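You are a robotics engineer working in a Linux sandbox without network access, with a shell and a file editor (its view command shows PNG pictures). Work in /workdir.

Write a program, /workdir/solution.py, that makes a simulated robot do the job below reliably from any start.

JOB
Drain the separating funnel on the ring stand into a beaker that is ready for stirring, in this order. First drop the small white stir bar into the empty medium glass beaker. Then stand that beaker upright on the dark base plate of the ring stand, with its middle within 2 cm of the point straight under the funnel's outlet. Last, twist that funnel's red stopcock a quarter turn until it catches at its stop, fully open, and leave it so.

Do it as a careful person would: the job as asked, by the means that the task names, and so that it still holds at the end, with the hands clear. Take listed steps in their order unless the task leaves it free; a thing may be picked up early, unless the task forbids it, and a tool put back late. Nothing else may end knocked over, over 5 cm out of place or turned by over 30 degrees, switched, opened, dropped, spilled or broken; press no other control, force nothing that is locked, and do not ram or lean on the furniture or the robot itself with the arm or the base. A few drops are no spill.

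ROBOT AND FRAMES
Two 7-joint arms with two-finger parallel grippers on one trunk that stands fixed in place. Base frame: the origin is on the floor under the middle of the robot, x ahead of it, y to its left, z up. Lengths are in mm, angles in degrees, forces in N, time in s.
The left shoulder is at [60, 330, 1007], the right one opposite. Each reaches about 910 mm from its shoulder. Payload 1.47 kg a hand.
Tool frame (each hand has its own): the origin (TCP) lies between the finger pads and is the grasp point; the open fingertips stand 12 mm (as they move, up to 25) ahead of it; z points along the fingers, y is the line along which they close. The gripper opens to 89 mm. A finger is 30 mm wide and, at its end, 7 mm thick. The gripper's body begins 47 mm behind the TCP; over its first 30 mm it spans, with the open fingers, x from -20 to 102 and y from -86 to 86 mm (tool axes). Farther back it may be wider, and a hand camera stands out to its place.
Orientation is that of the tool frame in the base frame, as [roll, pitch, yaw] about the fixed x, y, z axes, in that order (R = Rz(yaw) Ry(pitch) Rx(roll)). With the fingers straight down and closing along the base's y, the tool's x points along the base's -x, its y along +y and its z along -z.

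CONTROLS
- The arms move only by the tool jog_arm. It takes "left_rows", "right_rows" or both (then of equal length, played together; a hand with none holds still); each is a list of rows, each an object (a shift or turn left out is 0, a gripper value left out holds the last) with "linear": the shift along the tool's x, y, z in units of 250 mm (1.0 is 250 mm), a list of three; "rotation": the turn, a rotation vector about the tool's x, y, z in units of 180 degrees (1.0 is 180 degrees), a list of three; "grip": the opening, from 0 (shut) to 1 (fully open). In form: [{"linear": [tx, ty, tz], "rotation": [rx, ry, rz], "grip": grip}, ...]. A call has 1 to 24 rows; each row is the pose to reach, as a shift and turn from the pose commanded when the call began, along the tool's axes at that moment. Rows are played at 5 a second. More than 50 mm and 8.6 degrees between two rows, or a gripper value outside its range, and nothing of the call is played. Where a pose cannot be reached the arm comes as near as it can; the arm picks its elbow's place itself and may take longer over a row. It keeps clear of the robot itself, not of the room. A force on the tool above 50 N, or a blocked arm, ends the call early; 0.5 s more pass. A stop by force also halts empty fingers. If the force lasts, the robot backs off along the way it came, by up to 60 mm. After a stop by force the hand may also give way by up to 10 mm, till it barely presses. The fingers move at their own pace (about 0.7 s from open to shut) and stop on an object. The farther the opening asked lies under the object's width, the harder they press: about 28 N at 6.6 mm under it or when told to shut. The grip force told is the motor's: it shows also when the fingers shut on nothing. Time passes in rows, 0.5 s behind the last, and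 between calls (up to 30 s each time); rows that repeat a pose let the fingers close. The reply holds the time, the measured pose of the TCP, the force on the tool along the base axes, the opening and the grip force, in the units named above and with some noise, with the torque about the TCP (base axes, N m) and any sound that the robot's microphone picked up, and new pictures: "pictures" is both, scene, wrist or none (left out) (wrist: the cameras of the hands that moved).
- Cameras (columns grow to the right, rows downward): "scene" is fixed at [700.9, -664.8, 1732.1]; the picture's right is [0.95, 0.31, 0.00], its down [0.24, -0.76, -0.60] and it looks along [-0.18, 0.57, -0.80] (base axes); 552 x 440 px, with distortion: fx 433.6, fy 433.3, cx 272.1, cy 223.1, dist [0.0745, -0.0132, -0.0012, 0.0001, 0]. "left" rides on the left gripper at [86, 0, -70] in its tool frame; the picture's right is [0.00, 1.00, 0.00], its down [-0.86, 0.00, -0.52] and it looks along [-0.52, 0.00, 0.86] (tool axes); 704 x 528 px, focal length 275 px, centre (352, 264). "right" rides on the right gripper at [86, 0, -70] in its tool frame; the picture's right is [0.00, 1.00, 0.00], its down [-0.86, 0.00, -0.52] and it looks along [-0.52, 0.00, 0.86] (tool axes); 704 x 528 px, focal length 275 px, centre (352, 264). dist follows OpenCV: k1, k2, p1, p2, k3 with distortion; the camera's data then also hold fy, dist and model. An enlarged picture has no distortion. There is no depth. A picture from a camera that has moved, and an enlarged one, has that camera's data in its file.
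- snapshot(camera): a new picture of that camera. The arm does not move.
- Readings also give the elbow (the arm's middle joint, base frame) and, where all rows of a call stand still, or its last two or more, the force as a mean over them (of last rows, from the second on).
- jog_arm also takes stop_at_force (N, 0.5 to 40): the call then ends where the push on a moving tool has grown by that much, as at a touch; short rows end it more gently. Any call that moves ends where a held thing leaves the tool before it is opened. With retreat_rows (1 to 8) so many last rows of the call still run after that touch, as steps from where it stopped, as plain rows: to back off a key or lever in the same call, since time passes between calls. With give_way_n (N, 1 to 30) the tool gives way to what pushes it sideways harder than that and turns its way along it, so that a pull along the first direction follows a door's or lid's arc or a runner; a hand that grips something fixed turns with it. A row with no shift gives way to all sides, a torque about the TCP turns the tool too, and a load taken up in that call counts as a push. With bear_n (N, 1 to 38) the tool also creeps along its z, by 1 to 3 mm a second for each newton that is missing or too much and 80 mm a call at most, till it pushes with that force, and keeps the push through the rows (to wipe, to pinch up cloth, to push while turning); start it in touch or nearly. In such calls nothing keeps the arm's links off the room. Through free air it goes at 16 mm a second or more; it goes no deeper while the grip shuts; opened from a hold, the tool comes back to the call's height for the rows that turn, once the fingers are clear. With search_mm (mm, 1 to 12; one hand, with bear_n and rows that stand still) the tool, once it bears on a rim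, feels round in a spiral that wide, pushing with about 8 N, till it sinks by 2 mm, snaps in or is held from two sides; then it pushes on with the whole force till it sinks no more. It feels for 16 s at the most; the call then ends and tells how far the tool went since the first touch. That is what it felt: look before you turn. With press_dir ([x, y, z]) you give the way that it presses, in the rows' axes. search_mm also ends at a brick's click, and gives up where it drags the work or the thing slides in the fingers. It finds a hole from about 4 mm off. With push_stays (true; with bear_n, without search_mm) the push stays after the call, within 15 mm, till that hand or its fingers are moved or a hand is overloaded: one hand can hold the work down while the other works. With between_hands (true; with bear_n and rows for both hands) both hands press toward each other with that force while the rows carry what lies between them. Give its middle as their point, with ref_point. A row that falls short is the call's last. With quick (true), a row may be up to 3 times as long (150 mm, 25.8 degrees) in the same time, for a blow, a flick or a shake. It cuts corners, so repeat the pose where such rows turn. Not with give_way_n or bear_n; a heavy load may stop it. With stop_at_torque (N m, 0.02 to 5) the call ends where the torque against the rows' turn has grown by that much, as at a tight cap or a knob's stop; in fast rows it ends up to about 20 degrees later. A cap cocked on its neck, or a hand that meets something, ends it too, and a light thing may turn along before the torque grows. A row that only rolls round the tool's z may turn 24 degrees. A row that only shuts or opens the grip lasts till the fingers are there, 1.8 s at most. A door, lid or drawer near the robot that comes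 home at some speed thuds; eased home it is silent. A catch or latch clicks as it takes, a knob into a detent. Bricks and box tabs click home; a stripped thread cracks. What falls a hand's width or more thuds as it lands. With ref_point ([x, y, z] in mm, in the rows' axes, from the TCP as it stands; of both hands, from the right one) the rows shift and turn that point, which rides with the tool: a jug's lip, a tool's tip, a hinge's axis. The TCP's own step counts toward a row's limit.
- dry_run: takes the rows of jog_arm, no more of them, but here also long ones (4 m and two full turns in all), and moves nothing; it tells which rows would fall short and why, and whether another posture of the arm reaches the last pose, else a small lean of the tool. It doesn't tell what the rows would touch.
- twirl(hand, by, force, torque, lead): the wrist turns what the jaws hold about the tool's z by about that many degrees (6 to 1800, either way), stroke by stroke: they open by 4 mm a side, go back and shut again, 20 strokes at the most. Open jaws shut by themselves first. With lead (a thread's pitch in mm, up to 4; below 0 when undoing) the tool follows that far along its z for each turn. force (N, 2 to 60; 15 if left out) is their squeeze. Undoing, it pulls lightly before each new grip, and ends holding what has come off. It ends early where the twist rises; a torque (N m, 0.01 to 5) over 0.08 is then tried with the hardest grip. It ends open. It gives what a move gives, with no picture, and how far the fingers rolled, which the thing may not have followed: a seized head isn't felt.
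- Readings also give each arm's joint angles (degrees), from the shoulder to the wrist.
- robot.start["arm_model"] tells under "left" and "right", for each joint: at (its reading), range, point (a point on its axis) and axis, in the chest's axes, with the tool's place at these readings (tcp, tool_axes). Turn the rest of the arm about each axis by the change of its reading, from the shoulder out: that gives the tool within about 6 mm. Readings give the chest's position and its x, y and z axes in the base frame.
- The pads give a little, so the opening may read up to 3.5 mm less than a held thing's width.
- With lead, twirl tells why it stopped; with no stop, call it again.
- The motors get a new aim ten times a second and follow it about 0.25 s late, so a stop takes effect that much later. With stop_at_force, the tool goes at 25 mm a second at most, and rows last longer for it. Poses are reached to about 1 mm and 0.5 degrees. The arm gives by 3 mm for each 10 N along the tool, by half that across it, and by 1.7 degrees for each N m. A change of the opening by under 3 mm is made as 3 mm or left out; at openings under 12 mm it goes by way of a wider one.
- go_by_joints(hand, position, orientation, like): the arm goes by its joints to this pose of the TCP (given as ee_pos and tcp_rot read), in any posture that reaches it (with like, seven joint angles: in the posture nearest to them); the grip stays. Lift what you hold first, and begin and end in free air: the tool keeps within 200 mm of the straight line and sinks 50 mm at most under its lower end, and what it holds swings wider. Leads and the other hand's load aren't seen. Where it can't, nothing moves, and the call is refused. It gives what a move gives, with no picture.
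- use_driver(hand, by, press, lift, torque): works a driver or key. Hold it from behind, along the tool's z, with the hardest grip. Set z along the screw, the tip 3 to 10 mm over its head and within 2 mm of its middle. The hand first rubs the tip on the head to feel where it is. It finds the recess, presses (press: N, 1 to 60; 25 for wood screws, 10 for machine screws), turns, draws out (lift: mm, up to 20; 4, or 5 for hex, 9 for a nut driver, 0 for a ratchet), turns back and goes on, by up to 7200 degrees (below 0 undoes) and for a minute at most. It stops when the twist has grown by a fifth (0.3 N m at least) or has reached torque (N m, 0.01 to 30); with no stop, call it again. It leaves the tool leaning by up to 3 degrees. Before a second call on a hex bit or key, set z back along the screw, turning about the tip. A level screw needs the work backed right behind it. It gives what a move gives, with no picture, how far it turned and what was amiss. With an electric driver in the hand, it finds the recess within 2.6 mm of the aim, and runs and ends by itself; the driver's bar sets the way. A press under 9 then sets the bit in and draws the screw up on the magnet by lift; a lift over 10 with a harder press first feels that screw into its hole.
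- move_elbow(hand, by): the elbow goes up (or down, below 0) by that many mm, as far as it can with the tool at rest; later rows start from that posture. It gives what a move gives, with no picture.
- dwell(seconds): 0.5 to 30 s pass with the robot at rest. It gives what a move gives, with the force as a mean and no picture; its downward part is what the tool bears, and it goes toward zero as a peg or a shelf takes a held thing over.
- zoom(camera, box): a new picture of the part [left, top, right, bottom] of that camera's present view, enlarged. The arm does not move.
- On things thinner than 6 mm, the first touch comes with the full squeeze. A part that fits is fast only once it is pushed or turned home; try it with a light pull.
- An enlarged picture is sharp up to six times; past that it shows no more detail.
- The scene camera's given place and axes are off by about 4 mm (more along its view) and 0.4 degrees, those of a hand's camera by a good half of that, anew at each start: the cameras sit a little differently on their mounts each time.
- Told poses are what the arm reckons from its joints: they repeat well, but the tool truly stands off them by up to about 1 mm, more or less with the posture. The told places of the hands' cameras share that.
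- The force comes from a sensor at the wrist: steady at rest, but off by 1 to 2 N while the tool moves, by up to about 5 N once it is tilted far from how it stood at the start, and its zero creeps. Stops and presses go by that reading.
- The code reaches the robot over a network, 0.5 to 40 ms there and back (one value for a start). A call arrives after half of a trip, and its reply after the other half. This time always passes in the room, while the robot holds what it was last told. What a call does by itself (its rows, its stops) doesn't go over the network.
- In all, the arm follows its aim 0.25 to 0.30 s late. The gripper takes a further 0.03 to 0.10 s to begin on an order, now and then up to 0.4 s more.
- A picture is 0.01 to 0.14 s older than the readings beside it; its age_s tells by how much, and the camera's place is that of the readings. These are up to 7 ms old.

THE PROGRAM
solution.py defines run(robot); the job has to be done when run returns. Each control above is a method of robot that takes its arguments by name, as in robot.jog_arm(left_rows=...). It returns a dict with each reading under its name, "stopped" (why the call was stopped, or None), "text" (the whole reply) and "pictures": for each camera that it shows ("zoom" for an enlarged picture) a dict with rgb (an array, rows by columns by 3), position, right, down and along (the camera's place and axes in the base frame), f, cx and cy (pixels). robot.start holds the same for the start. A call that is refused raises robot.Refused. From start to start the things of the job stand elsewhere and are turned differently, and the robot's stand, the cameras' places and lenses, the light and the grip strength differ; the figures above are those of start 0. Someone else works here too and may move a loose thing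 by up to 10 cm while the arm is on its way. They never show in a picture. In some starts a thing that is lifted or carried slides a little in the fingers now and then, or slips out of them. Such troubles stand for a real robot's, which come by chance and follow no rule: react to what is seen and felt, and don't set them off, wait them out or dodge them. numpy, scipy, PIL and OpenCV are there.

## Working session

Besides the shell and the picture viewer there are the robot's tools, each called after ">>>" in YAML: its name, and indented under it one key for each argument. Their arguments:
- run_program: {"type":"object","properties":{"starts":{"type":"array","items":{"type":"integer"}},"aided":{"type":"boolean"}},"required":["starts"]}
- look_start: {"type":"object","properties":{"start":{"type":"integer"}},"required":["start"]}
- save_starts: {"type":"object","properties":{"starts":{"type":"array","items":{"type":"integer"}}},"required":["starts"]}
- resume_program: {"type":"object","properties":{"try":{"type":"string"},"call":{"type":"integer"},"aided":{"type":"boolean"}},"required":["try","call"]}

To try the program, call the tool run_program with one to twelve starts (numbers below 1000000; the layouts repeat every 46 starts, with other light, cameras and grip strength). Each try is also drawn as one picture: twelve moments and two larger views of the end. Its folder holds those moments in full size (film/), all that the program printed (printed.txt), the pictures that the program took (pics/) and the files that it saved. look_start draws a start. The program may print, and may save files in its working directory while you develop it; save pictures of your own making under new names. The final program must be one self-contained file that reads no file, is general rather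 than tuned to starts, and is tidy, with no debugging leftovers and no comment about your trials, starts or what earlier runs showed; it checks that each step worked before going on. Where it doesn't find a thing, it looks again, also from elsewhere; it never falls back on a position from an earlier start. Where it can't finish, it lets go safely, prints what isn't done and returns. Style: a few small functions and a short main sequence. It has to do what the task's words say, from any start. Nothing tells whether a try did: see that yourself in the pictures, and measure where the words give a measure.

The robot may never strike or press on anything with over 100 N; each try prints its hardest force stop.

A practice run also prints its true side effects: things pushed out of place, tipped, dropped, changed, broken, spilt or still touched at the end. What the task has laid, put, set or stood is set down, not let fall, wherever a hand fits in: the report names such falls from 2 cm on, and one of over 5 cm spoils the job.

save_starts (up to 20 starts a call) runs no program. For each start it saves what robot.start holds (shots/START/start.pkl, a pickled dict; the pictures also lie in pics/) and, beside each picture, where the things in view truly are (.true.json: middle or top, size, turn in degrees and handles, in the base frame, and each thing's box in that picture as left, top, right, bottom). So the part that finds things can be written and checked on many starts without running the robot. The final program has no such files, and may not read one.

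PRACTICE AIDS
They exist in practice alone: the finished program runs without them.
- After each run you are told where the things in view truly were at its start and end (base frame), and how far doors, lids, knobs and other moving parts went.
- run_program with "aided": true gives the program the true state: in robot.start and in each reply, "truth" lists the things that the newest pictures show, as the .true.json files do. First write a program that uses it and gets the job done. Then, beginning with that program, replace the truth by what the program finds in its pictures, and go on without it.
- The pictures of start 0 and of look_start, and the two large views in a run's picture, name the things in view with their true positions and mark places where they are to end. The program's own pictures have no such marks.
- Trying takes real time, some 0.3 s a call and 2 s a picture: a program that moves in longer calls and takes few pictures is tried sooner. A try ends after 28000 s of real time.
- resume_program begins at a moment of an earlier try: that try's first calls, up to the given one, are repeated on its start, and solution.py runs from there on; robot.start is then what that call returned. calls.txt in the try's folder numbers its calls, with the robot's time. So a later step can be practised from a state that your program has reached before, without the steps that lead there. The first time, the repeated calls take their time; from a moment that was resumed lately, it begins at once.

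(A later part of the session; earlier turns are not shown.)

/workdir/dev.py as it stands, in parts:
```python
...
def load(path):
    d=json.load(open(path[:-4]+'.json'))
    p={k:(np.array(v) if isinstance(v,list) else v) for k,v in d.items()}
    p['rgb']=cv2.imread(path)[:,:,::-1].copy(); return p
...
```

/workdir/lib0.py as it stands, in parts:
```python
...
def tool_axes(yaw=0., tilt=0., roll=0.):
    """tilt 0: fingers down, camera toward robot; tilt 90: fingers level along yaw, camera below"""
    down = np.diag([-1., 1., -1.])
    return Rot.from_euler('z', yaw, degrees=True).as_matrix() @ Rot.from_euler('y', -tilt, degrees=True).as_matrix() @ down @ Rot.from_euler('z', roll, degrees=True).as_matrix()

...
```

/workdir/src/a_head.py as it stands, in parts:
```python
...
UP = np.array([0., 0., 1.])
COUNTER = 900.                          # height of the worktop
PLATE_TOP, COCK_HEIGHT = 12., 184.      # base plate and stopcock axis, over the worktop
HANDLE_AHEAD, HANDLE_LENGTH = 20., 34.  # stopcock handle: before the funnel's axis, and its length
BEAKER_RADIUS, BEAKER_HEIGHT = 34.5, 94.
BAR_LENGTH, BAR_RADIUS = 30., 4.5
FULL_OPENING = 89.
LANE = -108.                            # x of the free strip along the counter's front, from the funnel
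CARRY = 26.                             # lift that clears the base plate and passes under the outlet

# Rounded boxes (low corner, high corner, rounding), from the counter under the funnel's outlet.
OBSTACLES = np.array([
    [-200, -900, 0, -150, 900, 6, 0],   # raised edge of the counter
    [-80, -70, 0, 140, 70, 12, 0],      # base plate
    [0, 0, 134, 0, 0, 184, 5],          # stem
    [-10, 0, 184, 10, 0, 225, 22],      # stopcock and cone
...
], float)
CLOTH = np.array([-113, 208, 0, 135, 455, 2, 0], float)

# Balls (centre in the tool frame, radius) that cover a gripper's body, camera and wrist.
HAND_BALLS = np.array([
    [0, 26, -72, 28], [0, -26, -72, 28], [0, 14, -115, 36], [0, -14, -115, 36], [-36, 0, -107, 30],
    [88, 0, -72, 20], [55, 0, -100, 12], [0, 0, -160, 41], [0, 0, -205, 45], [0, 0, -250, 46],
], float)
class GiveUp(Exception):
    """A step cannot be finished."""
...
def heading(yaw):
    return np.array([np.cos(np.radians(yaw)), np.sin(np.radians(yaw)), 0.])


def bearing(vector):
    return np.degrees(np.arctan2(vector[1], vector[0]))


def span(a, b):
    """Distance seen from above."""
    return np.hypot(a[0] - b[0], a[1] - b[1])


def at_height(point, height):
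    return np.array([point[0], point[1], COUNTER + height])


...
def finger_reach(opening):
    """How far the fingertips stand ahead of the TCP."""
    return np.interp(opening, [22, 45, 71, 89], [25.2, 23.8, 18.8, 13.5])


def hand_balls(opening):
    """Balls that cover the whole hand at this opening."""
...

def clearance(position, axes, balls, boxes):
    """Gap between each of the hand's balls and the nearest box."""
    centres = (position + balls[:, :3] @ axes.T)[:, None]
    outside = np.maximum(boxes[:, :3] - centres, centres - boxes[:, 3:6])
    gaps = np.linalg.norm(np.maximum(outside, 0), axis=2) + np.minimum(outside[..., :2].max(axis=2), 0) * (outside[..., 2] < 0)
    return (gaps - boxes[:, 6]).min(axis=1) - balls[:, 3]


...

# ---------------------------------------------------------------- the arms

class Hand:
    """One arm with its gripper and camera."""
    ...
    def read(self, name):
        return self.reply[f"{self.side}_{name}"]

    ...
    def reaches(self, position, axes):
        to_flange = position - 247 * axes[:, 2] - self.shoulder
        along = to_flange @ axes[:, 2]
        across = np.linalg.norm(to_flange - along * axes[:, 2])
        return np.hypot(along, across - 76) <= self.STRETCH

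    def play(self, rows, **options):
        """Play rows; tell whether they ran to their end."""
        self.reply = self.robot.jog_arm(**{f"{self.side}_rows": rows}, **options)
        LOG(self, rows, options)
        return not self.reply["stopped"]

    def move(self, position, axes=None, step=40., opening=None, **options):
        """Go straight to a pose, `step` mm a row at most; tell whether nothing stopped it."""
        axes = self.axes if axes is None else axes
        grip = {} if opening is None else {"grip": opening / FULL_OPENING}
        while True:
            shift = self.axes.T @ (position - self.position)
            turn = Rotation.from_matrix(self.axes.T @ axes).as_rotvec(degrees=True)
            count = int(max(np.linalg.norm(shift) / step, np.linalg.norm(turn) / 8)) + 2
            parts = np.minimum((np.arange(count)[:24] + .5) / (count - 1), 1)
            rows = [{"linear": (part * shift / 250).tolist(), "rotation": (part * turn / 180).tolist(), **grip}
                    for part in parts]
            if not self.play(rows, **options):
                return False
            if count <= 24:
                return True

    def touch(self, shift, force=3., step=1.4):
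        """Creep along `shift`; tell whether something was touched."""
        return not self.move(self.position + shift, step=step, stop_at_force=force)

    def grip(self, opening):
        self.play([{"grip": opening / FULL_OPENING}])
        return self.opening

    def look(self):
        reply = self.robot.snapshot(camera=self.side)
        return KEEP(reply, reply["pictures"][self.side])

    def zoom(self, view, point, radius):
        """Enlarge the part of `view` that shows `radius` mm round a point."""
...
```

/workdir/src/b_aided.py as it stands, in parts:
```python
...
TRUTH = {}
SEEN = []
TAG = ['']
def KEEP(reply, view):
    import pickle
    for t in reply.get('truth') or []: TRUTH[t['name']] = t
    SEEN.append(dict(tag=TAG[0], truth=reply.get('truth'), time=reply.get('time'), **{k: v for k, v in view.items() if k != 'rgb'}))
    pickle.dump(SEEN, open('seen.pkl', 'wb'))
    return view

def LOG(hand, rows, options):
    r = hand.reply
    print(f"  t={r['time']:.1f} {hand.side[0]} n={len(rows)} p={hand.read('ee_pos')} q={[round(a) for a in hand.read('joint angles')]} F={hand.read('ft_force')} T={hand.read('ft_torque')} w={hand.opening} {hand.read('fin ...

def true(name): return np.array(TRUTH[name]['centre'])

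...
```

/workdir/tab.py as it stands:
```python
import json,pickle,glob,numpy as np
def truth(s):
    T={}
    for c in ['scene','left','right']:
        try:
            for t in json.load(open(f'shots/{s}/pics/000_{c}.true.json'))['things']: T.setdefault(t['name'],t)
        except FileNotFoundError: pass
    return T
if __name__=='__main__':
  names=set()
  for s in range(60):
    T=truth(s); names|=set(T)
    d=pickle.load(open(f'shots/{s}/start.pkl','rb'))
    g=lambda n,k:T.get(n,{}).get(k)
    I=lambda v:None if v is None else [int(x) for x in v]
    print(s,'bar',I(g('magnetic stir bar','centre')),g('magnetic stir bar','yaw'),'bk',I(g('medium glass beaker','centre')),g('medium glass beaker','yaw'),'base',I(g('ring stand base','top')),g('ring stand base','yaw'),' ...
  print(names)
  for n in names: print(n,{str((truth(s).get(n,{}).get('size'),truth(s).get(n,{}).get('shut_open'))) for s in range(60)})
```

View /tmp/m.png

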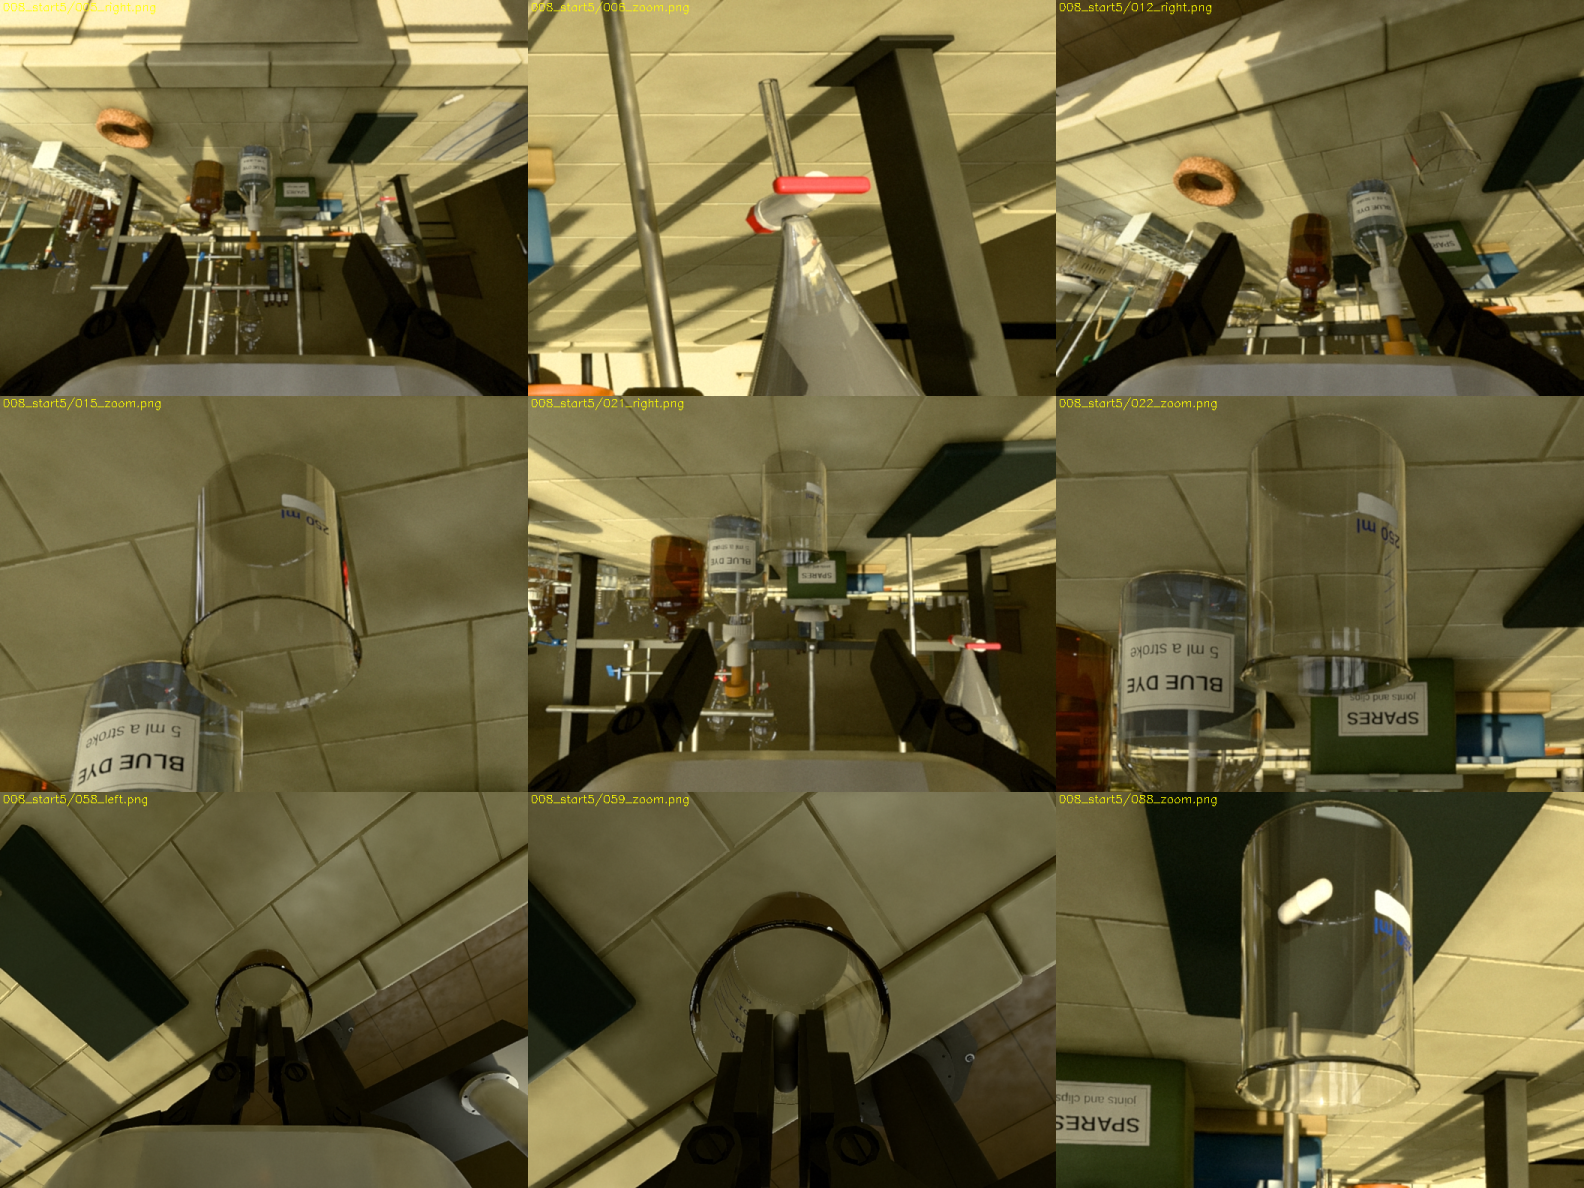

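```bash
cd /workdir && cat > /tmp/cov.py <<'E'
import numpy as np, sys
sys.path.insert(0,'/workdir')
from lib0 import tool_axes
CAM=np.array([[0,1,0],[-.857,0,-.515],[-.515,0,.857]]).T
def cov(poses,zs=1.):
    rows=[]
    for (yaw,tilt,roll,back,*o) in poses:
        A=tool_axes(yaw,tilt,roll); p=-back*A[:,2]+(np.array(o[0]) if o else 0); c=p+A@[86,0,-70]; C=A@CAM
        d=-c; u=d/np.linalg.norm(d); n1=np.cross(u,C[:,1]); n1/=np.linalg.norm(n1); n2=np.cross(u,n1)
        for n in (n1,n2): rows.append(np.r_[n,-n@C,-np.cross(d,n)@C]/.6)
    P=np.diag([0,0,1/zs,1/1.5,1/1.5,1/2.5,*[1/np.radians(.17)]*3])
    J=np.vstack([rows,P]); S=np.linalg.inv(J.T@J)
    return np.sqrt(np.diag(S))[:3].round(2)
print('0,90',cov([(0,90,0,110),(0,90,90,110)]))
print('0,90,180',cov([(0,90,0,110),(0,90,90,110),(0,90,180,110)]))
print('+45/45',cov([(45,45,0,110),(0,90,0,110),(0,90,90,110)]))
print('+45/70',cov([(45,70,0,110),(0,90,0,110),(0,90,90,110)]))
print('+45/70 r90',cov([(45,70,90,110),(0,90,0,110),(0,90,90,110)]))
print('+45/70 r90 only',cov([(45,70,90,110),(0,90,90,110)]))
print('+45/90 r90, 0',cov([(45,90,90,110),(45,90,0,110),(0,90,90,110)]))
print('+45/90 r90, 180',cov([(45,90,90,110),(0,90,180,110),(0,90,90,110)]))
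print('4',cov([(45,80,0,110),(45,80,90,110),(0,90,180,110),(0,90,90,110)]))
print('4b',cov([(50,80,0,90),(50,80,90,90),(0,90,0,90),(0,90,90,90)]))
print('4c',cov([(50,80,0,90),(50,80,90,90),(0,90,180,90),(0,90,90,60)]))
print('3d',cov([(50,80,90,90),(0,90,0,90),(0,90,90,60)]))
print('3e',cov([(50,60,0,90),(0,90,180,90),(0,90,90,60)]))
print('3f',cov([(30,55,0,110),(50,80,90,90),(0,90,90,60)]))
print(tool_axes(0,90,90).round(2))
E
python3 /tmp/cov.py; cat runs/008_start5/printed.txt | tail -32 | cut -c1-170 | head -14
```

```text
0,90 [3.98 0.62 0.53]
0,90,180 [3.86 0.38 0.37]
+45/45 [0.84 0.54 0.51]
+45/70 [0.98 0.57 0.5 ]
+45/70 r90 [0.97 0.6  0.49]
+45/70 r90 only [1.05 1.63 0.86]
+45/90 r90, 0 [1.02 1.   0.49]
+45/90 r90, 180 [1.08 0.57 0.5 ]
4 [0.91 0.5  0.39]
4b [0.67 0.56 0.41]
4c [0.8  0.52 0.39]
3d [0.91 0.61 0.5 ]
3e [1.07 0.51 0.46]
3f [0.91 0.62 0.54]
[[-0.  0.  1.]
 [ 1.  0.  0.]
 [-0.  1. -0.]]
  t=94.6 r n=2 p=[626.8, 49.5, 1084.7] q=[52, 13, -18, 104, -52, 21, -112] F=[-0.2, 0.4, 0.6] T=[-0.03, 0.0, -0.08] w=88.9 0.1  
  t=95.8 r n=3 p=[664.5, 55.9, 1023.0] q=[51, 23, -21, 99, -58, 14, -104] F=[-0.3, 0.3, 0.5] T=[-0.03, -0.04, -0.07] w=88.9 0.1  
  t=99.3 r n=15 p=[719.2, 68.5, 982.8] q=[44, 36, -17, 87, -53, 12, -108] F=[0.0, 0.2, 0.6] T=[-0.03, 0.01, -0.06] w=88.9 0.0  
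  t=101.1 r n=1 p=[719.2, 68.4, 982.9] q=[44, 36, -18, 87, -53, 12, -108] F=[-0.1, 0.5, 0.6] T=[-0.04, 0.01, -0.07] w=67.1 27.6  
  t=102.0 r n=2 p=[719.3, 68.8, 996.3] q=[43, 35, -16, 86, -52, 14, -111] F=[-0.3, 0.4, -0.8] T=[-0.03, -0.04, -0.1] w=67.1 27.8  
  t=104.2 r n=8 p=[623.7, 67.5, 997.5] q=[59, 21, -29, 106, -69, 9, -92] F=[0.0, 0.5, -0.5] T=[-0.04, 0.01, -0.09] w=67.1 28.3  
  t=105.1 r n=2 p=[624.2, 69.7, 996.4] q=[58, 22, -27, 105, -67, 9, -95] F=[0.0, 0.2, -0.8] T=[-0.02, -0.03, -0.05] w=67.1 27.8  
  t=107.5 r n=9 p=[732.1, 68.8, 997.5] q=[43, 37, -16, 83, -49, 14, -112] F=[-0.5, 0.3, -0.6] T=[-0.02, -0.04, -0.07] w=67.1 27.7  
  t=111.0 r n=17 p=[732.2, 69.3, 983.0] q=[43, 38, -17, 83, -51, 12, -110] F=[0.0, 0.3, 1.3] T=[-0.01, 0.07, -0.06] w=67.1 27.7 stopped in row 15 (right hand): the force 
  t=111.9 r n=1 p=[732.2, 69.3, 983.0] q=[43, 38, -17, 83, -51, 12, -110] F=[-0.1, 0.3, 0.7] T=[-0.03, 0.01, -0.06] w=88.9 0.1  
  t=113.7 r n=6 p=[675.4, 58.6, 1022.9] q=[49, 25, -20, 96, -57, 14, -105] F=[-0.2, 0.1, 0.7] T=[-0.02, 0.0, -0.06] w=88.9 0.1  
  t=114.9 r n=3 p=[638.4, 52.3, 1082.7] q=[50, 15, -16, 101, -54, 21, -111] F=[-0.2, 0.4, 0.5] T=[-0.04, -0.02, -0.08] w=88.9 0.0  
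  t=116.3 r n=4 p=[571.1, 29.9, 1105.6] q=[65, 3, -19, 116, -96, 44, -65] F=[-0.4, 0.5, 0.9] T=[0.01, 0.07, -0.12] w=88.9 0.1  
  t=117.6 r n=3 p=[609.6, 71.2, 1083.0] q=[65, 18, -19, 108, -114, 54, -44] F=[-0.2, 0.6, 0.6] T=[0.03, 0.06, -0.13] w=88.9 0.0  
```

```bash
cd /workdir && cp -r src src_v1 && python3 - <<'E'
s=open('src/a_head.py').read()
s=s.replace('''CARRY = 26.   ''','''HUB = np.array([LANE, 140., 0.])        # free spot in that strip, where the left hand turns
CARRY = 26.   ''')
a=s.index('def clearance'); b=s.index('# ---------------------------------------------------------------- the arms')
s=s[:a]+'''def clearance(positions, axes, balls, boxes):
    """Least gap between each of the hand's balls and the boxes, over all the positions."""
    centres = (np.reshape(positions, (-1, 1, 3)) + balls[:, :3] @ axes.T)[:, :, None]
    outside = np.maximum(boxes[:, :3] - centres, centres - boxes[:, 3:6])
    gaps = np.linalg.norm(np.maximum(outside, 0), axis=3) - boxes[:, 6]
    return gaps.min(axis=(0, 2)) - balls[:, 3]


def placed(boxes, origin):
    return np.atleast_2d(boxes) + np.r_[origin, origin, 0]


def ground(stand, points):
    """The spots on the base plate or on the counter under these points."""
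    offset = points - stand
    on_plate = np.all((offset[..., :2] > PLATE[:2]) & (offset[..., :2] < PLATE[3:5]), axis=-1)
    return stand + offset * [1, 1, 0] + np.multiply.outer(on_plate, PLATE_TOP * UP)


def angle_between(axes, other):
    return np.degrees(np.arccos(np.clip((np.sum(axes * other) - 1) / 2, -1, 1)))


'''+s[b:]
a=s.index('OBSTACLES = np.array(['); b=s.index('    [0, 0, 134')
s=s[:a]+'''EDGE = np.array([-200, -900, 0, -150, 900, 6, 0.])      # raised edge of the counter
PLATE = np.array([-80, -70, 0, 140, 70, PLATE_TOP, 0])
CLOTH = np.array([-113, 208, 0, 135, 455, 2, 0.])
UPRIGHTS = np.array([
'''+s[b:]
s=s.replace('CLOTH = np.array([-113, 208, 0, 135, 455, 2, 0], float)\n','')
s=s.replace('''    def look(self):
        reply''','''    def look(self):
        self.reply = self.robot.dwell(seconds=.5)
        reply''')
open('src/a_head.py','w').write(s)
E
cat > src/c_job.py <<'E'
# ---------------------------------------------------------------- the beaker

def beaker_standoff(axes):
    """Shift from the grasp to where the hand waits and looks."""
    return -95 * heading(bearing(axes[:, 2])) + 100 * UP


def beaker_grasp(right, stand, beaker):
    """Pose that takes the beaker by its sides, the hand low enough to pass under the funnel."""
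    boxes, balls = placed(UPRIGHTS, stand), hand_balls(FULL_OPENING)
    options = []
    for turn in range(-45, 0, 5):
        axes = tool_axes(bearing(beaker - right.shoulder) + turn, 55)
        position = beaker + 66 * UP - 9 * axes[:, 2]
        room = clearance([position, position + CARRY * UP, position + beaker_standoff(axes)], axes, balls, boxes).min()
        if room > 3 and right.reaches(position, axes):
            options.append((abs(turn + 20) + 3 * max(20 - room, 0), position, axes))
    if not options:
        raise GiveUp("the beaker cannot be reached")
    return min(options, key=lambda option: option[0])[1:]


def let_go_of_beaker(right):
    right.grip(FULL_OPENING)
    position, axes = right.position, right.axes
    right.move(position - 70 * axes[:, 2], step=15)
    right.move(position + beaker_standoff(axes))


def take_beaker(right, stand, beaker):
    """Grip the beaker; return where it stood."""
    for _ in range(6):
        position, axes = beaker_grasp(right, stand, beaker)
        right.move(position + beaker_standoff(axes), axes, opening=FULL_OPENING)
        expected, beaker = beaker, spot_beaker(right, stand, beaker)
        if span(beaker, expected) > 12:
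            continue
        position, axes = beaker_grasp(right, stand, beaker)
        right.move(position - 70 * axes[:, 2], axes)
        if span(spot_beaker(right, stand, beaker), beaker) > 7:
            continue
        if right.move(position, axes, step=5, stop_at_force=5) and 60 < right.grip(0) < 76:
            return beaker
        let_go_of_beaker(right)
    raise GiveUp("the beaker could not be gripped")


def carry_beaker(right, stand, beaker, goal):
    """Take the beaker, carry it low by way of the lane and set it down; return where it then stands."""
    beaker = take_beaker(right, stand, beaker)
    hold = right.axes.T @ (beaker - right.position)
    lane = stand[0] + LANE
    way = [beaker, goal] if span(beaker, goal) < 40 else [beaker, (lane, beaker[1]), (lane, goal[1]), goal]
    for point in way:
        foot = at_height(point, CARRY)
        axes = tool_axes(bearing(foot - right.shoulder) - 20, 55) if point is not beaker else right.axes
        if not right.move(foot - axes @ hold, axes, step=15) or right.opening < 60:
            break
    if right.opening > 60:
        right.touch(-(CARRY + 8) * UP, force=4)
    beaker = ground(stand, right.position + right.axes @ hold)
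    let_go_of_beaker(right)
    return spot_beaker(right, stand, beaker)


def stand_beaker(right, stand, beaker, goal, tolerance):
    for _ in range(6):
        beaker = carry_beaker(right, stand, beaker, goal)
        if span(beaker, goal) <= tolerance:
            return beaker
    raise GiveUp("the beaker could not be set down where it belongs")


# ---------------------------------------------------------------- the stir bar

def drop_pose(left, stand, beaker):
    """Steepest tilt, and the tool axes, with which the left hand gets over the beaker."""
    for tilt in range(0, 46, 3):
        axes = tool_axes(bearing(beaker - left.shoulder), tilt, 180)
        over = beaker + (BEAKER_HEIGHT + 20) * UP - 25 * axes[:, 2]
        way = np.linspace(at_height((stand[0] + LANE, beaker[1] + 130), 140), over, 6)
        if left.reaches(over, axes) and clearance(way[3:], axes, HAND_BALLS, placed(UPRIGHTS, stand)).min() > 20:
            return tilt, axes
    return 90, None


def meeting_place(left, stand, beaker, bar):
    """Where on the counter the beaker should wait for the bar."""
    def cost(place):
        crowded = max(130 - span(place, bar), 0) + 2 * max(place[1] - stand[1] + 125, 0)
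        return max(drop_pose(left, stand, place)[0], 15) + crowded + (place is not beaker) * 7
    return min([beaker] + [stand + [LANE, y, 0] for y in (-130, -160, -190, -220)], key=cost)


def way_to_hub(stand, position):
    """Corners of the level way from a position back to the lane, and along it to the hub."""
    return [np.array([stand[0] + LANE, y, position[2]]) for y in (position[1], stand[1] + HUB[1])]


def bar_pinches(left, bar, bar_yaw):
    """Ways to pinch the bar: cost, position, axes, opening, and whether the bar will be held squarely."""
    outward = bearing(bar - left.shoulder)
    for skew in range(0, 360, 10):
        turn = (bar_yaw + skew - outward + 180) % 360 - 180
        across = abs(np.sin(np.radians(skew)))
        opening = 2 * BAR_RADIUS + (BAR_LENGTH - 2 * BAR_RADIUS) * across + 12
        for tilt in (0, 8, 15, 22, 30, 37, 44, 50) if abs(turn) <= 110 else ():
            axes = tool_axes(outward + turn, tilt, 180)
            toe = np.array([-np.interp(tilt, [0, 15, 40], [0, 6, 13]), 0, finger_reach(opening)])
            height = bar[2] + 1 - COUNTER - (axes @ [-15, 0, toe[2]])[2]
            for aside in (0, -4, 4, -8, 8) if tilt == 0 else (0,):
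                position = at_height(bar + aside * heading(outward + turn) - axes @ toe, height)
                square = skew % 180 == 0 and tilt <= 22
                cost = (40 * (not square) + 1.5 * min(skew % 90, -skew % 90) + 8 * across + .5 * tilt + abs(aside)
                        + abs(turn) / 20 + angle_between(axes, left.axes) / 15)
                if left.reaches(position, axes) and left.reaches(position - HOVER * axes[:, 2], axes):
                    yield cost, position, axes, opening, square


def bar_grasp(left, stand, beaker, bar, bar_yaw, margin):
    """The best pinch that keeps clear of everything, the fingers `margin` mm of edges."""
    boxes = [placed(UPRIGHTS, stand), placed([0, 0, 0, 0, 0, 70, 38], beaker), placed(EDGE, stand)]
    boxes = np.vstack(boxes + [placed(PLATE, stand)] * int(bar[2] == COUNTER))
    options = []
    for cost, position, axes, opening, square in bar_pinches(left, bar, bar_yaw):
        balls, hover = hand_balls(opening), position - HOVER * axes[:, 2]
        corners = [position, hover, *way_to_hub(stand, hover)]
        gaps = clearance(np.linspace(corners[:-1], corners[1:], 6), axes, balls, boxes)
        fingers, body = gaps[balls[:, 3] == 0].min(), gaps[balls[:, 3] > 0].min()
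        on_cloth = clearance(position, axes, balls, placed(CLOTH, stand)).min() < 3
        if fingers > 0 and body > 3:
            cost += 20 * max(margin - fingers, 0) + 4 * max(18 - body, 0) + 12 * on_cloth
            options.append((cost, position, axes, opening, square))
    if not options:
        raise GiveUp("the stir bar cannot be reached")
    best = min(options, key=lambda option: option[0])
    PLAN(stand, bar, bar_yaw, best)
    return best[1:]


def take_bar(left, stand, beaker, bar, bar_yaw, margin):
    """Pinch the bar and bring it to the hub; tell whether it is held there squarely."""
    for looks in range(5):
        position, axes, opening, square = bar_grasp(left, stand, beaker, bar, bar_yaw, margin)
        hover = position - HOVER * axes[:, 2]
        if looks and span(hover, left.position) < 20 and angle_between(axes, left.axes) < 25:
            break
        go_to_hub(left, stand)
        for corner in way_to_hub(stand, hover)[::-1] + [hover]:
            left.move(corner, axes, opening=opening)
        bar, bar_yaw = spot_bar(left, stand, bar)
    else:
        return False
    left.move(hover, axes, opening=opening)
    left.move(position + 10 * UP, axes, step=15)
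    left.touch(-14 * UP)
    if left.position[2] < position[2] + 2:
        left.move(left.position + UP)
        left.grip(0)
    left.move(hover, step=8)
    return left.read("finger_force") > 10 and left.opening > 4 and go_to_hub(left, stand) and square and left.opening < 12


def go_to_hub(left, stand):
    """Go back along the lane to the hub and turn the camera ahead; tell whether nothing stopped it."""
    corners = way_to_hub(stand, left.position)
    return (all(left.move(corner, step=25) for corner in corners)
            and left.move(corners[-1] + 10 * UP, tool_axes(-10, 10, 180)))


def lay_bar_down(left):
    left.touch((COUNTER + 15 - left.position[2]) * UP, step=2.5)
    left.grip(left.opening + 14)
    left.move(left.position + HOVER * UP, step=10)


def lower_bar_into(left, stand, beaker):
    """Bring the bar from the hub into the beaker and let it go there; tell whether it was let go."""
    tilt, axes = drop_pose(left, stand, beaker)
    tip = 25 * axes[:, 2]
    sideways = tool_axes(-60, 10, 180)
    lane = stand[0] + LANE
    way = [(at_height(stand + HUB, 55), sideways), (at_height((lane, beaker[1] + 170), 55), sideways),
           (at_height((lane, beaker[1] + 130), 140), sideways), (beaker + (BEAKER_HEIGHT + 20) * UP - tip, axes)]
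    if not all(left.move(*pose, step=20) for pose in way) or left.opening < 4:
        return False
    expected, beaker = beaker, spot_beaker(left, stand, beaker)
    if span(beaker, expected) > 20:
        all(left.move(*pose, step=20) for pose in way[::-1])
        return False
    depth = np.interp(tilt, [12, 30], [44, 24])
    mouth = beaker + BEAKER_HEIGHT * UP - depth / 2 * np.tan(np.radians(tilt)) * heading(bearing(axes[:, 0]))
    left.move(mouth - 15 * axes[:, 2] - tip)
    left.touch((15 + depth) * axes[:, 2], step=4)
    left.grip(17)
    left.move(mouth - 25 * axes[:, 2] - tip, step=15)
    return bar_in_beaker(left, stand, beaker)


def withdraw(hand, stand, y, axes):
    """Pull a hand back off the counter, and park it there."""
    hand.move(np.array([stand[0] - 230, hand.position[1], max(hand.position[2], COUNTER + 80)]))
    hand.move(stand + [-230, y, 220], axes)


def put_bar_in(left, right, stand):
    """Get the bar into the beaker; return where the beaker stands."""
    beaker = survey_beaker(right, stand)
    for attempt in range(8):
        bar, bar_yaw = survey_bar(left, stand)
        if attempt:
            beaker = survey_beaker(right, stand)
            if span(bar, beaker) < BEAKER_RADIUS:
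                return beaker
        place = meeting_place(left, stand, beaker, bar)
        print('meeting', (place - stand).round(), drop_pose(left, stand, place)[0], place is beaker)
        if place is not beaker:
            beaker = stand_beaker(right, stand, beaker, place, 15)
        withdraw(right, stand, -330, tool_axes(-15, 45))
        done = take_bar(left, stand, beaker, bar, bar_yaw, 4 + attempt % 3 * 2) and lower_bar_into(left, stand, beaker)
        if left.read("finger_force") > 10 and left.opening > 4:
            lay_bar_down(left)
        withdraw(left, stand, 300, tool_axes(0, 10, 180))
        if done:
            return beaker
    raise GiveUp("the stir bar could not be put into the beaker")


# ---------------------------------------------------------------- the stopcock

def measure_handle(right, near):
    """Look at the handle from three sides, ending in front of it."""
    views = []
    for angles in ((40, 60, 90), (0, 90, 0), (0, 90, 90)):
        axes = tool_axes(*angles)
        right.move(near - 110 * axes[:, 2], axes, opening=22)
        views.append(spot_handle(right, near))
    return views[-1]


def open_stopcock(right, stand, beaker):
    handle = measure_handle(right, stand + [-HANDLE_AHEAD, 0, COCK_HEIGHT])
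    spot_beaker(right, stand, beaker)
    right.move(handle + [-45, 0, 0], tool_axes(0, 90, 90))
    spot_handle(right, handle)
    right.move(handle + [-22.5, 0, 0], tool_axes(0, 90, 90), step=3, stop_at_force=4)
    right.grip(0)
    right.play([{"rotation": [0, 0, angle / 180]} for angle in range(4, 81, 4)], stop_at_torque=.5)
    right.play([{"rotation": [0, 0, angle / 180]} for angle in range(1, 25)], stop_at_torque=.25)
    right.grip(22)
    right.move(right.position + [-90, 0, 0], step=10)
    spot_handle(right, handle)
    spot_beaker(right, stand, beaker)


def run(robot):
    left, right = Hand(robot, "left"), Hand(robot, "right")
    stand = find_stand(left, right)
    for yaw in (60, 170):
        left.move(stand + [-280, 300, 260], tool_axes(yaw, 0))
    stand = at_height(measure_handle(right, stand + [-HANDLE_AHEAD, 0, COCK_HEIGHT]) + [HANDLE_AHEAD, 0, 0], 0)
    withdraw(right, stand, -180, tool_axes(-15, 45))
    beaker = put_bar_in(left, right, stand)
    beaker = stand_beaker(right, stand, beaker, stand + PLATE_TOP * UP, 10)
    bar_in_beaker(right, stand, beaker)
    open_stopcock(right, stand, beaker)
E
python3 - <<'E'
s=open('/workdir/src/a_head.py').read()
s=s.replace("CARRY = 26.   ","HOVER = 45.                             # from where the left hand looks at the bar to its grasp\nCARRY = 26.   ")
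open('/workdir/src/a_head.py','w').write(s)
s=open('/workdir/src/b_aided.py').read()
s=s[:s.index('def true(name)')]+'''def PLAN(stand, bar, bar_yaw, best):
    print('bar grasp', (bar - stand).round(), round(bar_yaw), 'cost', round(best[0], 1), 'yaw', round(bearing(best[2][:, 0])), 'tilt', round(np.degrees(np.arccos(min(1, -best[2][2, 2])))), round(best[3]), best[4])

def true(name):
    t = TRUTH[name]
    print('   true', name[:14], t['centre'], t.get('yaw'), t.get('tilt'))
    return np.array(t['centre'])

def find_stand(left, right):
    TAG[0] = 'stand'
    for t in left.robot.start['truth']: TRUTH[t['name']] = t
    for hand, y in ((left, 200), (right, -200)):
        hand.move(np.array([400., y, 1230]), tool_axes(0, 40), opening=FULL_OPENING)
    for hand in (left, right):
        v = hand.look()
    return at_height(TRUTH['ring stand stopcock']['pivot'], 0)

def survey_beaker(right, stand):
    TAG[0] = 'beaker_survey'
    for y in (-180, -340):
        right.move(stand + [-160, y, 220], tool_axes(-15, 10), opening=FULL_OPENING)
        v = right.look()
        right.zoom(v, at_height(TRUTH['medium glass beaker']['centre'], 55), 85)
    return ground(stand, true('medium glass beaker'))

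def spot_beaker(hand, stand, near):
    TAG[0] = 'beaker_spot'
    v = hand.look()
    hand.zoom(v, at_height(TRUTH['medium glass beaker']['centre'], 55), 85)
    return ground(stand, true('medium glass beaker'))

def survey_bar(left, stand):
    TAG[0] = 'bar_survey'
    left.move(stand + [-130, 210, 230], tool_axes(0, 25, 180), opening=22)
    v = left.look()
    if not any(t['name'] == 'magnetic stir bar' for t in SEEN[-1]['truth']): KEEP(left.robot.snapshot(camera='scene'), {})
    return spot_bar(left, stand, None, v)

def spot_bar(left, stand, near, v=None):
    if v is None: TAG[0] = 'bar_spot'
    v = v or left.look()
    bar = true('magnetic stir bar')
    left.zoom(v, bar, 45)
    return ground(stand, bar), TRUTH['magnetic stir bar']['yaw']

def bar_in_beaker(hand, stand, beaker):
    TAG[0] = 'bar_in'
    v = hand.look()
    hand.zoom(v, beaker, 55)
    return span(true('magnetic stir bar'), true('medium glass beaker')) < 30

def spot_handle(hand, near):
    TAG[0] = 'handle'
    v = hand.look()
    hand.zoom(v, near, 30)
    return np.array(TRUTH['ring stand stopcock']['handles'][0])


'''
s=s.replace("""    SEEN.append(dict(tag=TAG[0],""","""    SEEN.append(dict(call=CALLS[0], tag=TAG[0],""").replace("TAG = ['']","TAG = ['']\nCALLS = [0]")
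open('/workdir/src/b_aided.py','w').write(s)
E
cat src/a_head.py src/b_aided.py src/c_job.py > solution.py
cat > plan_check.py <<'E'
import pickle,numpy as np,time,sys
from tab import truth
exec(open('solution.py').read())
class R: pass
for s in (map(int,sys.argv[1:]) if sys.argv[1:] else range(46)):
    T=truth(s); r=R(); r.start=pickle.load(open(f'shots/{s}/start.pkl','rb'))
    left,right=Hand(r,'left'),Hand(r,'right')
    left.reply=dict(left.reply); left.reply['left_tcp_rot']=Rotation.from_matrix(tool_axes(0,25,180)).as_euler('xyz',degrees=True)
    stand=at_height(T['ring stand stopcock']['pivot'],0); bar=at_height(T['magnetic stir bar']['centre'],0); bk=at_height(T['medium glass beaker']['centre'],0)
    place=meeting_place(left,stand,bk,bar)
    p,a=beaker_grasp(right,stand,bk); t=time.time()
    print(s,stand[:2].astype(int),'bk',round(bearing(a[:,2])-bearing(bk-right.shoulder)),'meet',(place-stand)[:2].astype(int),place is bk,drop_pose(left,stand,place)[0],end=' ')
    try: bar_grasp(left,stand,place,bar,T['magnetic stir bar']['yaw'],4)
    except GiveUp as e: print(e)
print(time.time()-t)
E
python3 plan_check.py
```

```text
0 [740 -30] bk -20 meet [-108 -130] False 21 bar grasp [-137.   77.    0.] -82 cost 73.8 yaw -2 tilt 0 42 False
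1 [690  20] bk -20 meet [-108 -130] False 9 bar grasp [-63. 189.   0.] 135 cost 17.1 yaw -45 tilt 0 21 True
2 [690  20] bk -20 meet [-108 -130] False 9 bar grasp [-106.  187.    0.] 94 cost 9.6 yaw -86 tilt 0 21 True
3 [740  20] bk -20 meet [-108 -130] False 15 bar grasp [-22.  98.   0.] -152 cost 15.2 yaw 28 tilt 22 21 True
4 [740  70] bk -20 meet [-108 -130] False 9 bar grasp [ 69. 105.   0.] 129 cost 16.4 yaw -51 tilt 22 21 True
5 [740  70] bk -20 meet [-108 -130] False 9 bar grasp [-118.  114.    0.] -42 cost 4.6 yaw -42 tilt 0 21 True
6 [790  20] bk -20 meet [-108 -130] False 21 bar grasp [-133.   59.    0.] -27 cost 28.2 yaw -27 tilt 22 21 True
7 [740  20] bk -20 meet [-108 -130] False 15 bar grasp [-124.   98.    0.] -139 cost 10.0 yaw 41 tilt 8 21 True
8 [790  20] bk -20 meet [-108 -130] False 21 bar grasp [-139.  345.    0.] -76 cost 101.8 yaw 4 tilt 30 42 False
9 [740  20] bk -20 meet [-108 -130] False 15 bar grasp [-122.  176.    0.] -110 cost 9.1 yaw 70 tilt 0 21 True
10 [740  20] bk -20 meet [ -96 -136] True 18 bar grasp [-72. 182.   0.] -28 cost 3.3 yaw -28 tilt 0 21 True
11 [790  20] bk -20 meet [-108 -130] False 21 bar grasp [106. 163.   0.] -130 cost 77.6 yaw -40 tilt 50 42 False
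12 [740  70] bk -20 meet [-108 -130] False 9 bar grasp [-36. 137.   0.] -41 cost 4.7 yaw -41 tilt 0 21 True
13 [740  70] bk -20 meet [-108 -130] False 9 bar grasp [-131.  198.    0.] -68 cost 72.3 yaw 12 tilt 15 42 False
14 [740  20] bk -20 meet [-108 -130] False 15 bar grasp [-120.   98.    0.] 54 cost 7.7 yaw 54 tilt 0 21 True
15 [690  20] bk -20 meet [-108 -130] False 9 bar grasp [-124.   49.    0.] 159 cost 12.7 yaw -21 tilt 22 21 True
16 [740  20] bk -20 meet [-108 -130] False 15 bar grasp [138.  99.   0.] 93 cost 135.3 yaw -47 tilt 50 34 False
17 [790  70] bk -20 meet [-108 -130] False 18 bar grasp [107. 143.   0.] -59 cost 88.2 yaw 21 tilt 44 42 False
18 [740  20] bk -20 meet [-108 -130] False 15 bar grasp [-29. 103.   0.] -136 cost 39.9 yaw 44 tilt 22 21 True
19 [740  20] bk -20 meet [-108 -130] False 15 bar grasp [-83. 186.   0.] -72 cost 11.9 yaw -72 tilt 8 21 True
20 [740  70] bk -20 meet [-109 -197] True 18 bar grasp [-62. 158.   0.] 4 cost 2.4 yaw 4 tilt 0 21 True
21 [740  20] bk -20 meet [-108 -130] False 15 bar grasp [ 10. 155.   0.] 139 cost 8.4 yaw -41 tilt 8 21 True
22 [790  20] bk -20 meet [-108 -130] False 21 bar grasp [-129.  324.    0.] -98 cost 53.7 yaw -8 tilt 8 42 False
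23 [740 -30] bk -20 meet [-108 -130] False 21 bar grasp [-44. 175.   0.] 172 cost 2.2 yaw -8 tilt 0 21 True
24 [740  20] bk -20 meet [-108 -130] False 15 bar grasp [ 78. 184.   0.] 161 cost 12.8 yaw -19 tilt 22 21 True
25 [740 -30] bk -20 meet [-108 -130] False 21 bar grasp [-87. 102.   0.] 146 cost 3.3 yaw -34 tilt 0 21 True
26 [740  70] bk -20 meet [-113 -146] True 9 bar grasp [141. 134.   0.] 45 cost 75.1 yaw -45 tilt 44 42 False
27 [740  20] bk -20 meet [-108 -130] False 15 bar grasp [ 69. 113.   0.] 87 cost 59.9 yaw -3 tilt 22 42 False
28 [740  20] bk -20 meet [-108 -130] False 15 bar grasp [-134.  341.    0.] 125 cost 100.3 yaw 5 tilt 15 39 False
29 [740  70] bk -20 meet [-113 -198] True 15 bar grasp [-133.  319.    0.] -31 cost 47.1 yaw -31 tilt 22 21 True
30 [690 -30] bk -20 meet [-108 -130] False 15 bar grasp [-115.   82.    0.] 109 cost 7.1 yaw -71 tilt 0 21 True
31 [740  20] bk -20 meet [-108 -220] False 27 bar grasp [-109.  -86.    0.] 53 cost 61.8 yaw -37 tilt 22 42 False
32 [740 -30] bk -20 meet [-108 -130] False 21 bar grasp [-44. 133.   0.] 108 cost 7.7 yaw -72 tilt 0 21 True
33 [740  20] bk -20 meet [-108 -130] False 15 bar grasp [-116.  163.    0.] 61 cost 8.1 yaw 61 tilt 0 21 True
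34 [690  20] bk -20 meet [ -91 -223] True 21 bar grasp [-134.  179.    0.] -67 cost 86.6 yaw 3 tilt 15 41 False
35 [690  20] bk -20 meet [-108 -130] False 9 bar grasp [ 45. 136.   0.] 137 cost 8.5 yaw -43 tilt 8 21 True
36 [790  20] bk -20 meet [-108 -160] False 27 bar grasp [-134.  -27.    0.] 38 cost 100.3 yaw 28 tilt 30 25 False
37 [790 -30] bk -20 meet [-108 -160] False 33 bar grasp [-119.   -4.    0.] 57 cost 65.3 yaw -33 tilt 30 42 False
38 [740  20] bk -20 meet [-108 -130] False 15 bar grasp [-111.   38.    0.] -170 cost 3.6 yaw 10 tilt 0 21 True
39 [790  70] bk -20 meet [-108 -130] False 18 bar grasp [-120.   17.    0.] -16 cost 56.4 yaw -16 tilt 30 21 False
40 [740 -30] bk -20 meet [-108 -130] False 21 bar grasp [-138.  128.    0.] -63 cost 110.3 yaw -3 tilt 0 39 False
41 [740  20] bk -20 meet [-108 -130] False 15 bar grasp [104. 179.   0.] 144 cost 58.7 yaw -36 tilt 30 21 False
42 [690  70] bk -20 meet [-108 -130] False 3 bar grasp [ 67. 100.   0.] -33 cost 7.5 yaw -33 tilt 8 21 True
43 [740  70] bk -20 meet [-108 -130] False 9 bar grasp [ 59. 158.   0.] -98 cost 56.4 yaw -8 tilt 15 42 False
44 [690  20] bk -20 meet [-108 -130] False 9 bar grasp [-136.  151.    0.] -121 cost 91.8 yaw -121 tilt 22 21 True
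45 [690  20] bk -20 meet [ -99 -132] True 9 bar grasp [125. 158.   0.] 14 cost 13.2 yaw 14 tilt 22 21 True
0.034041643142700195
```

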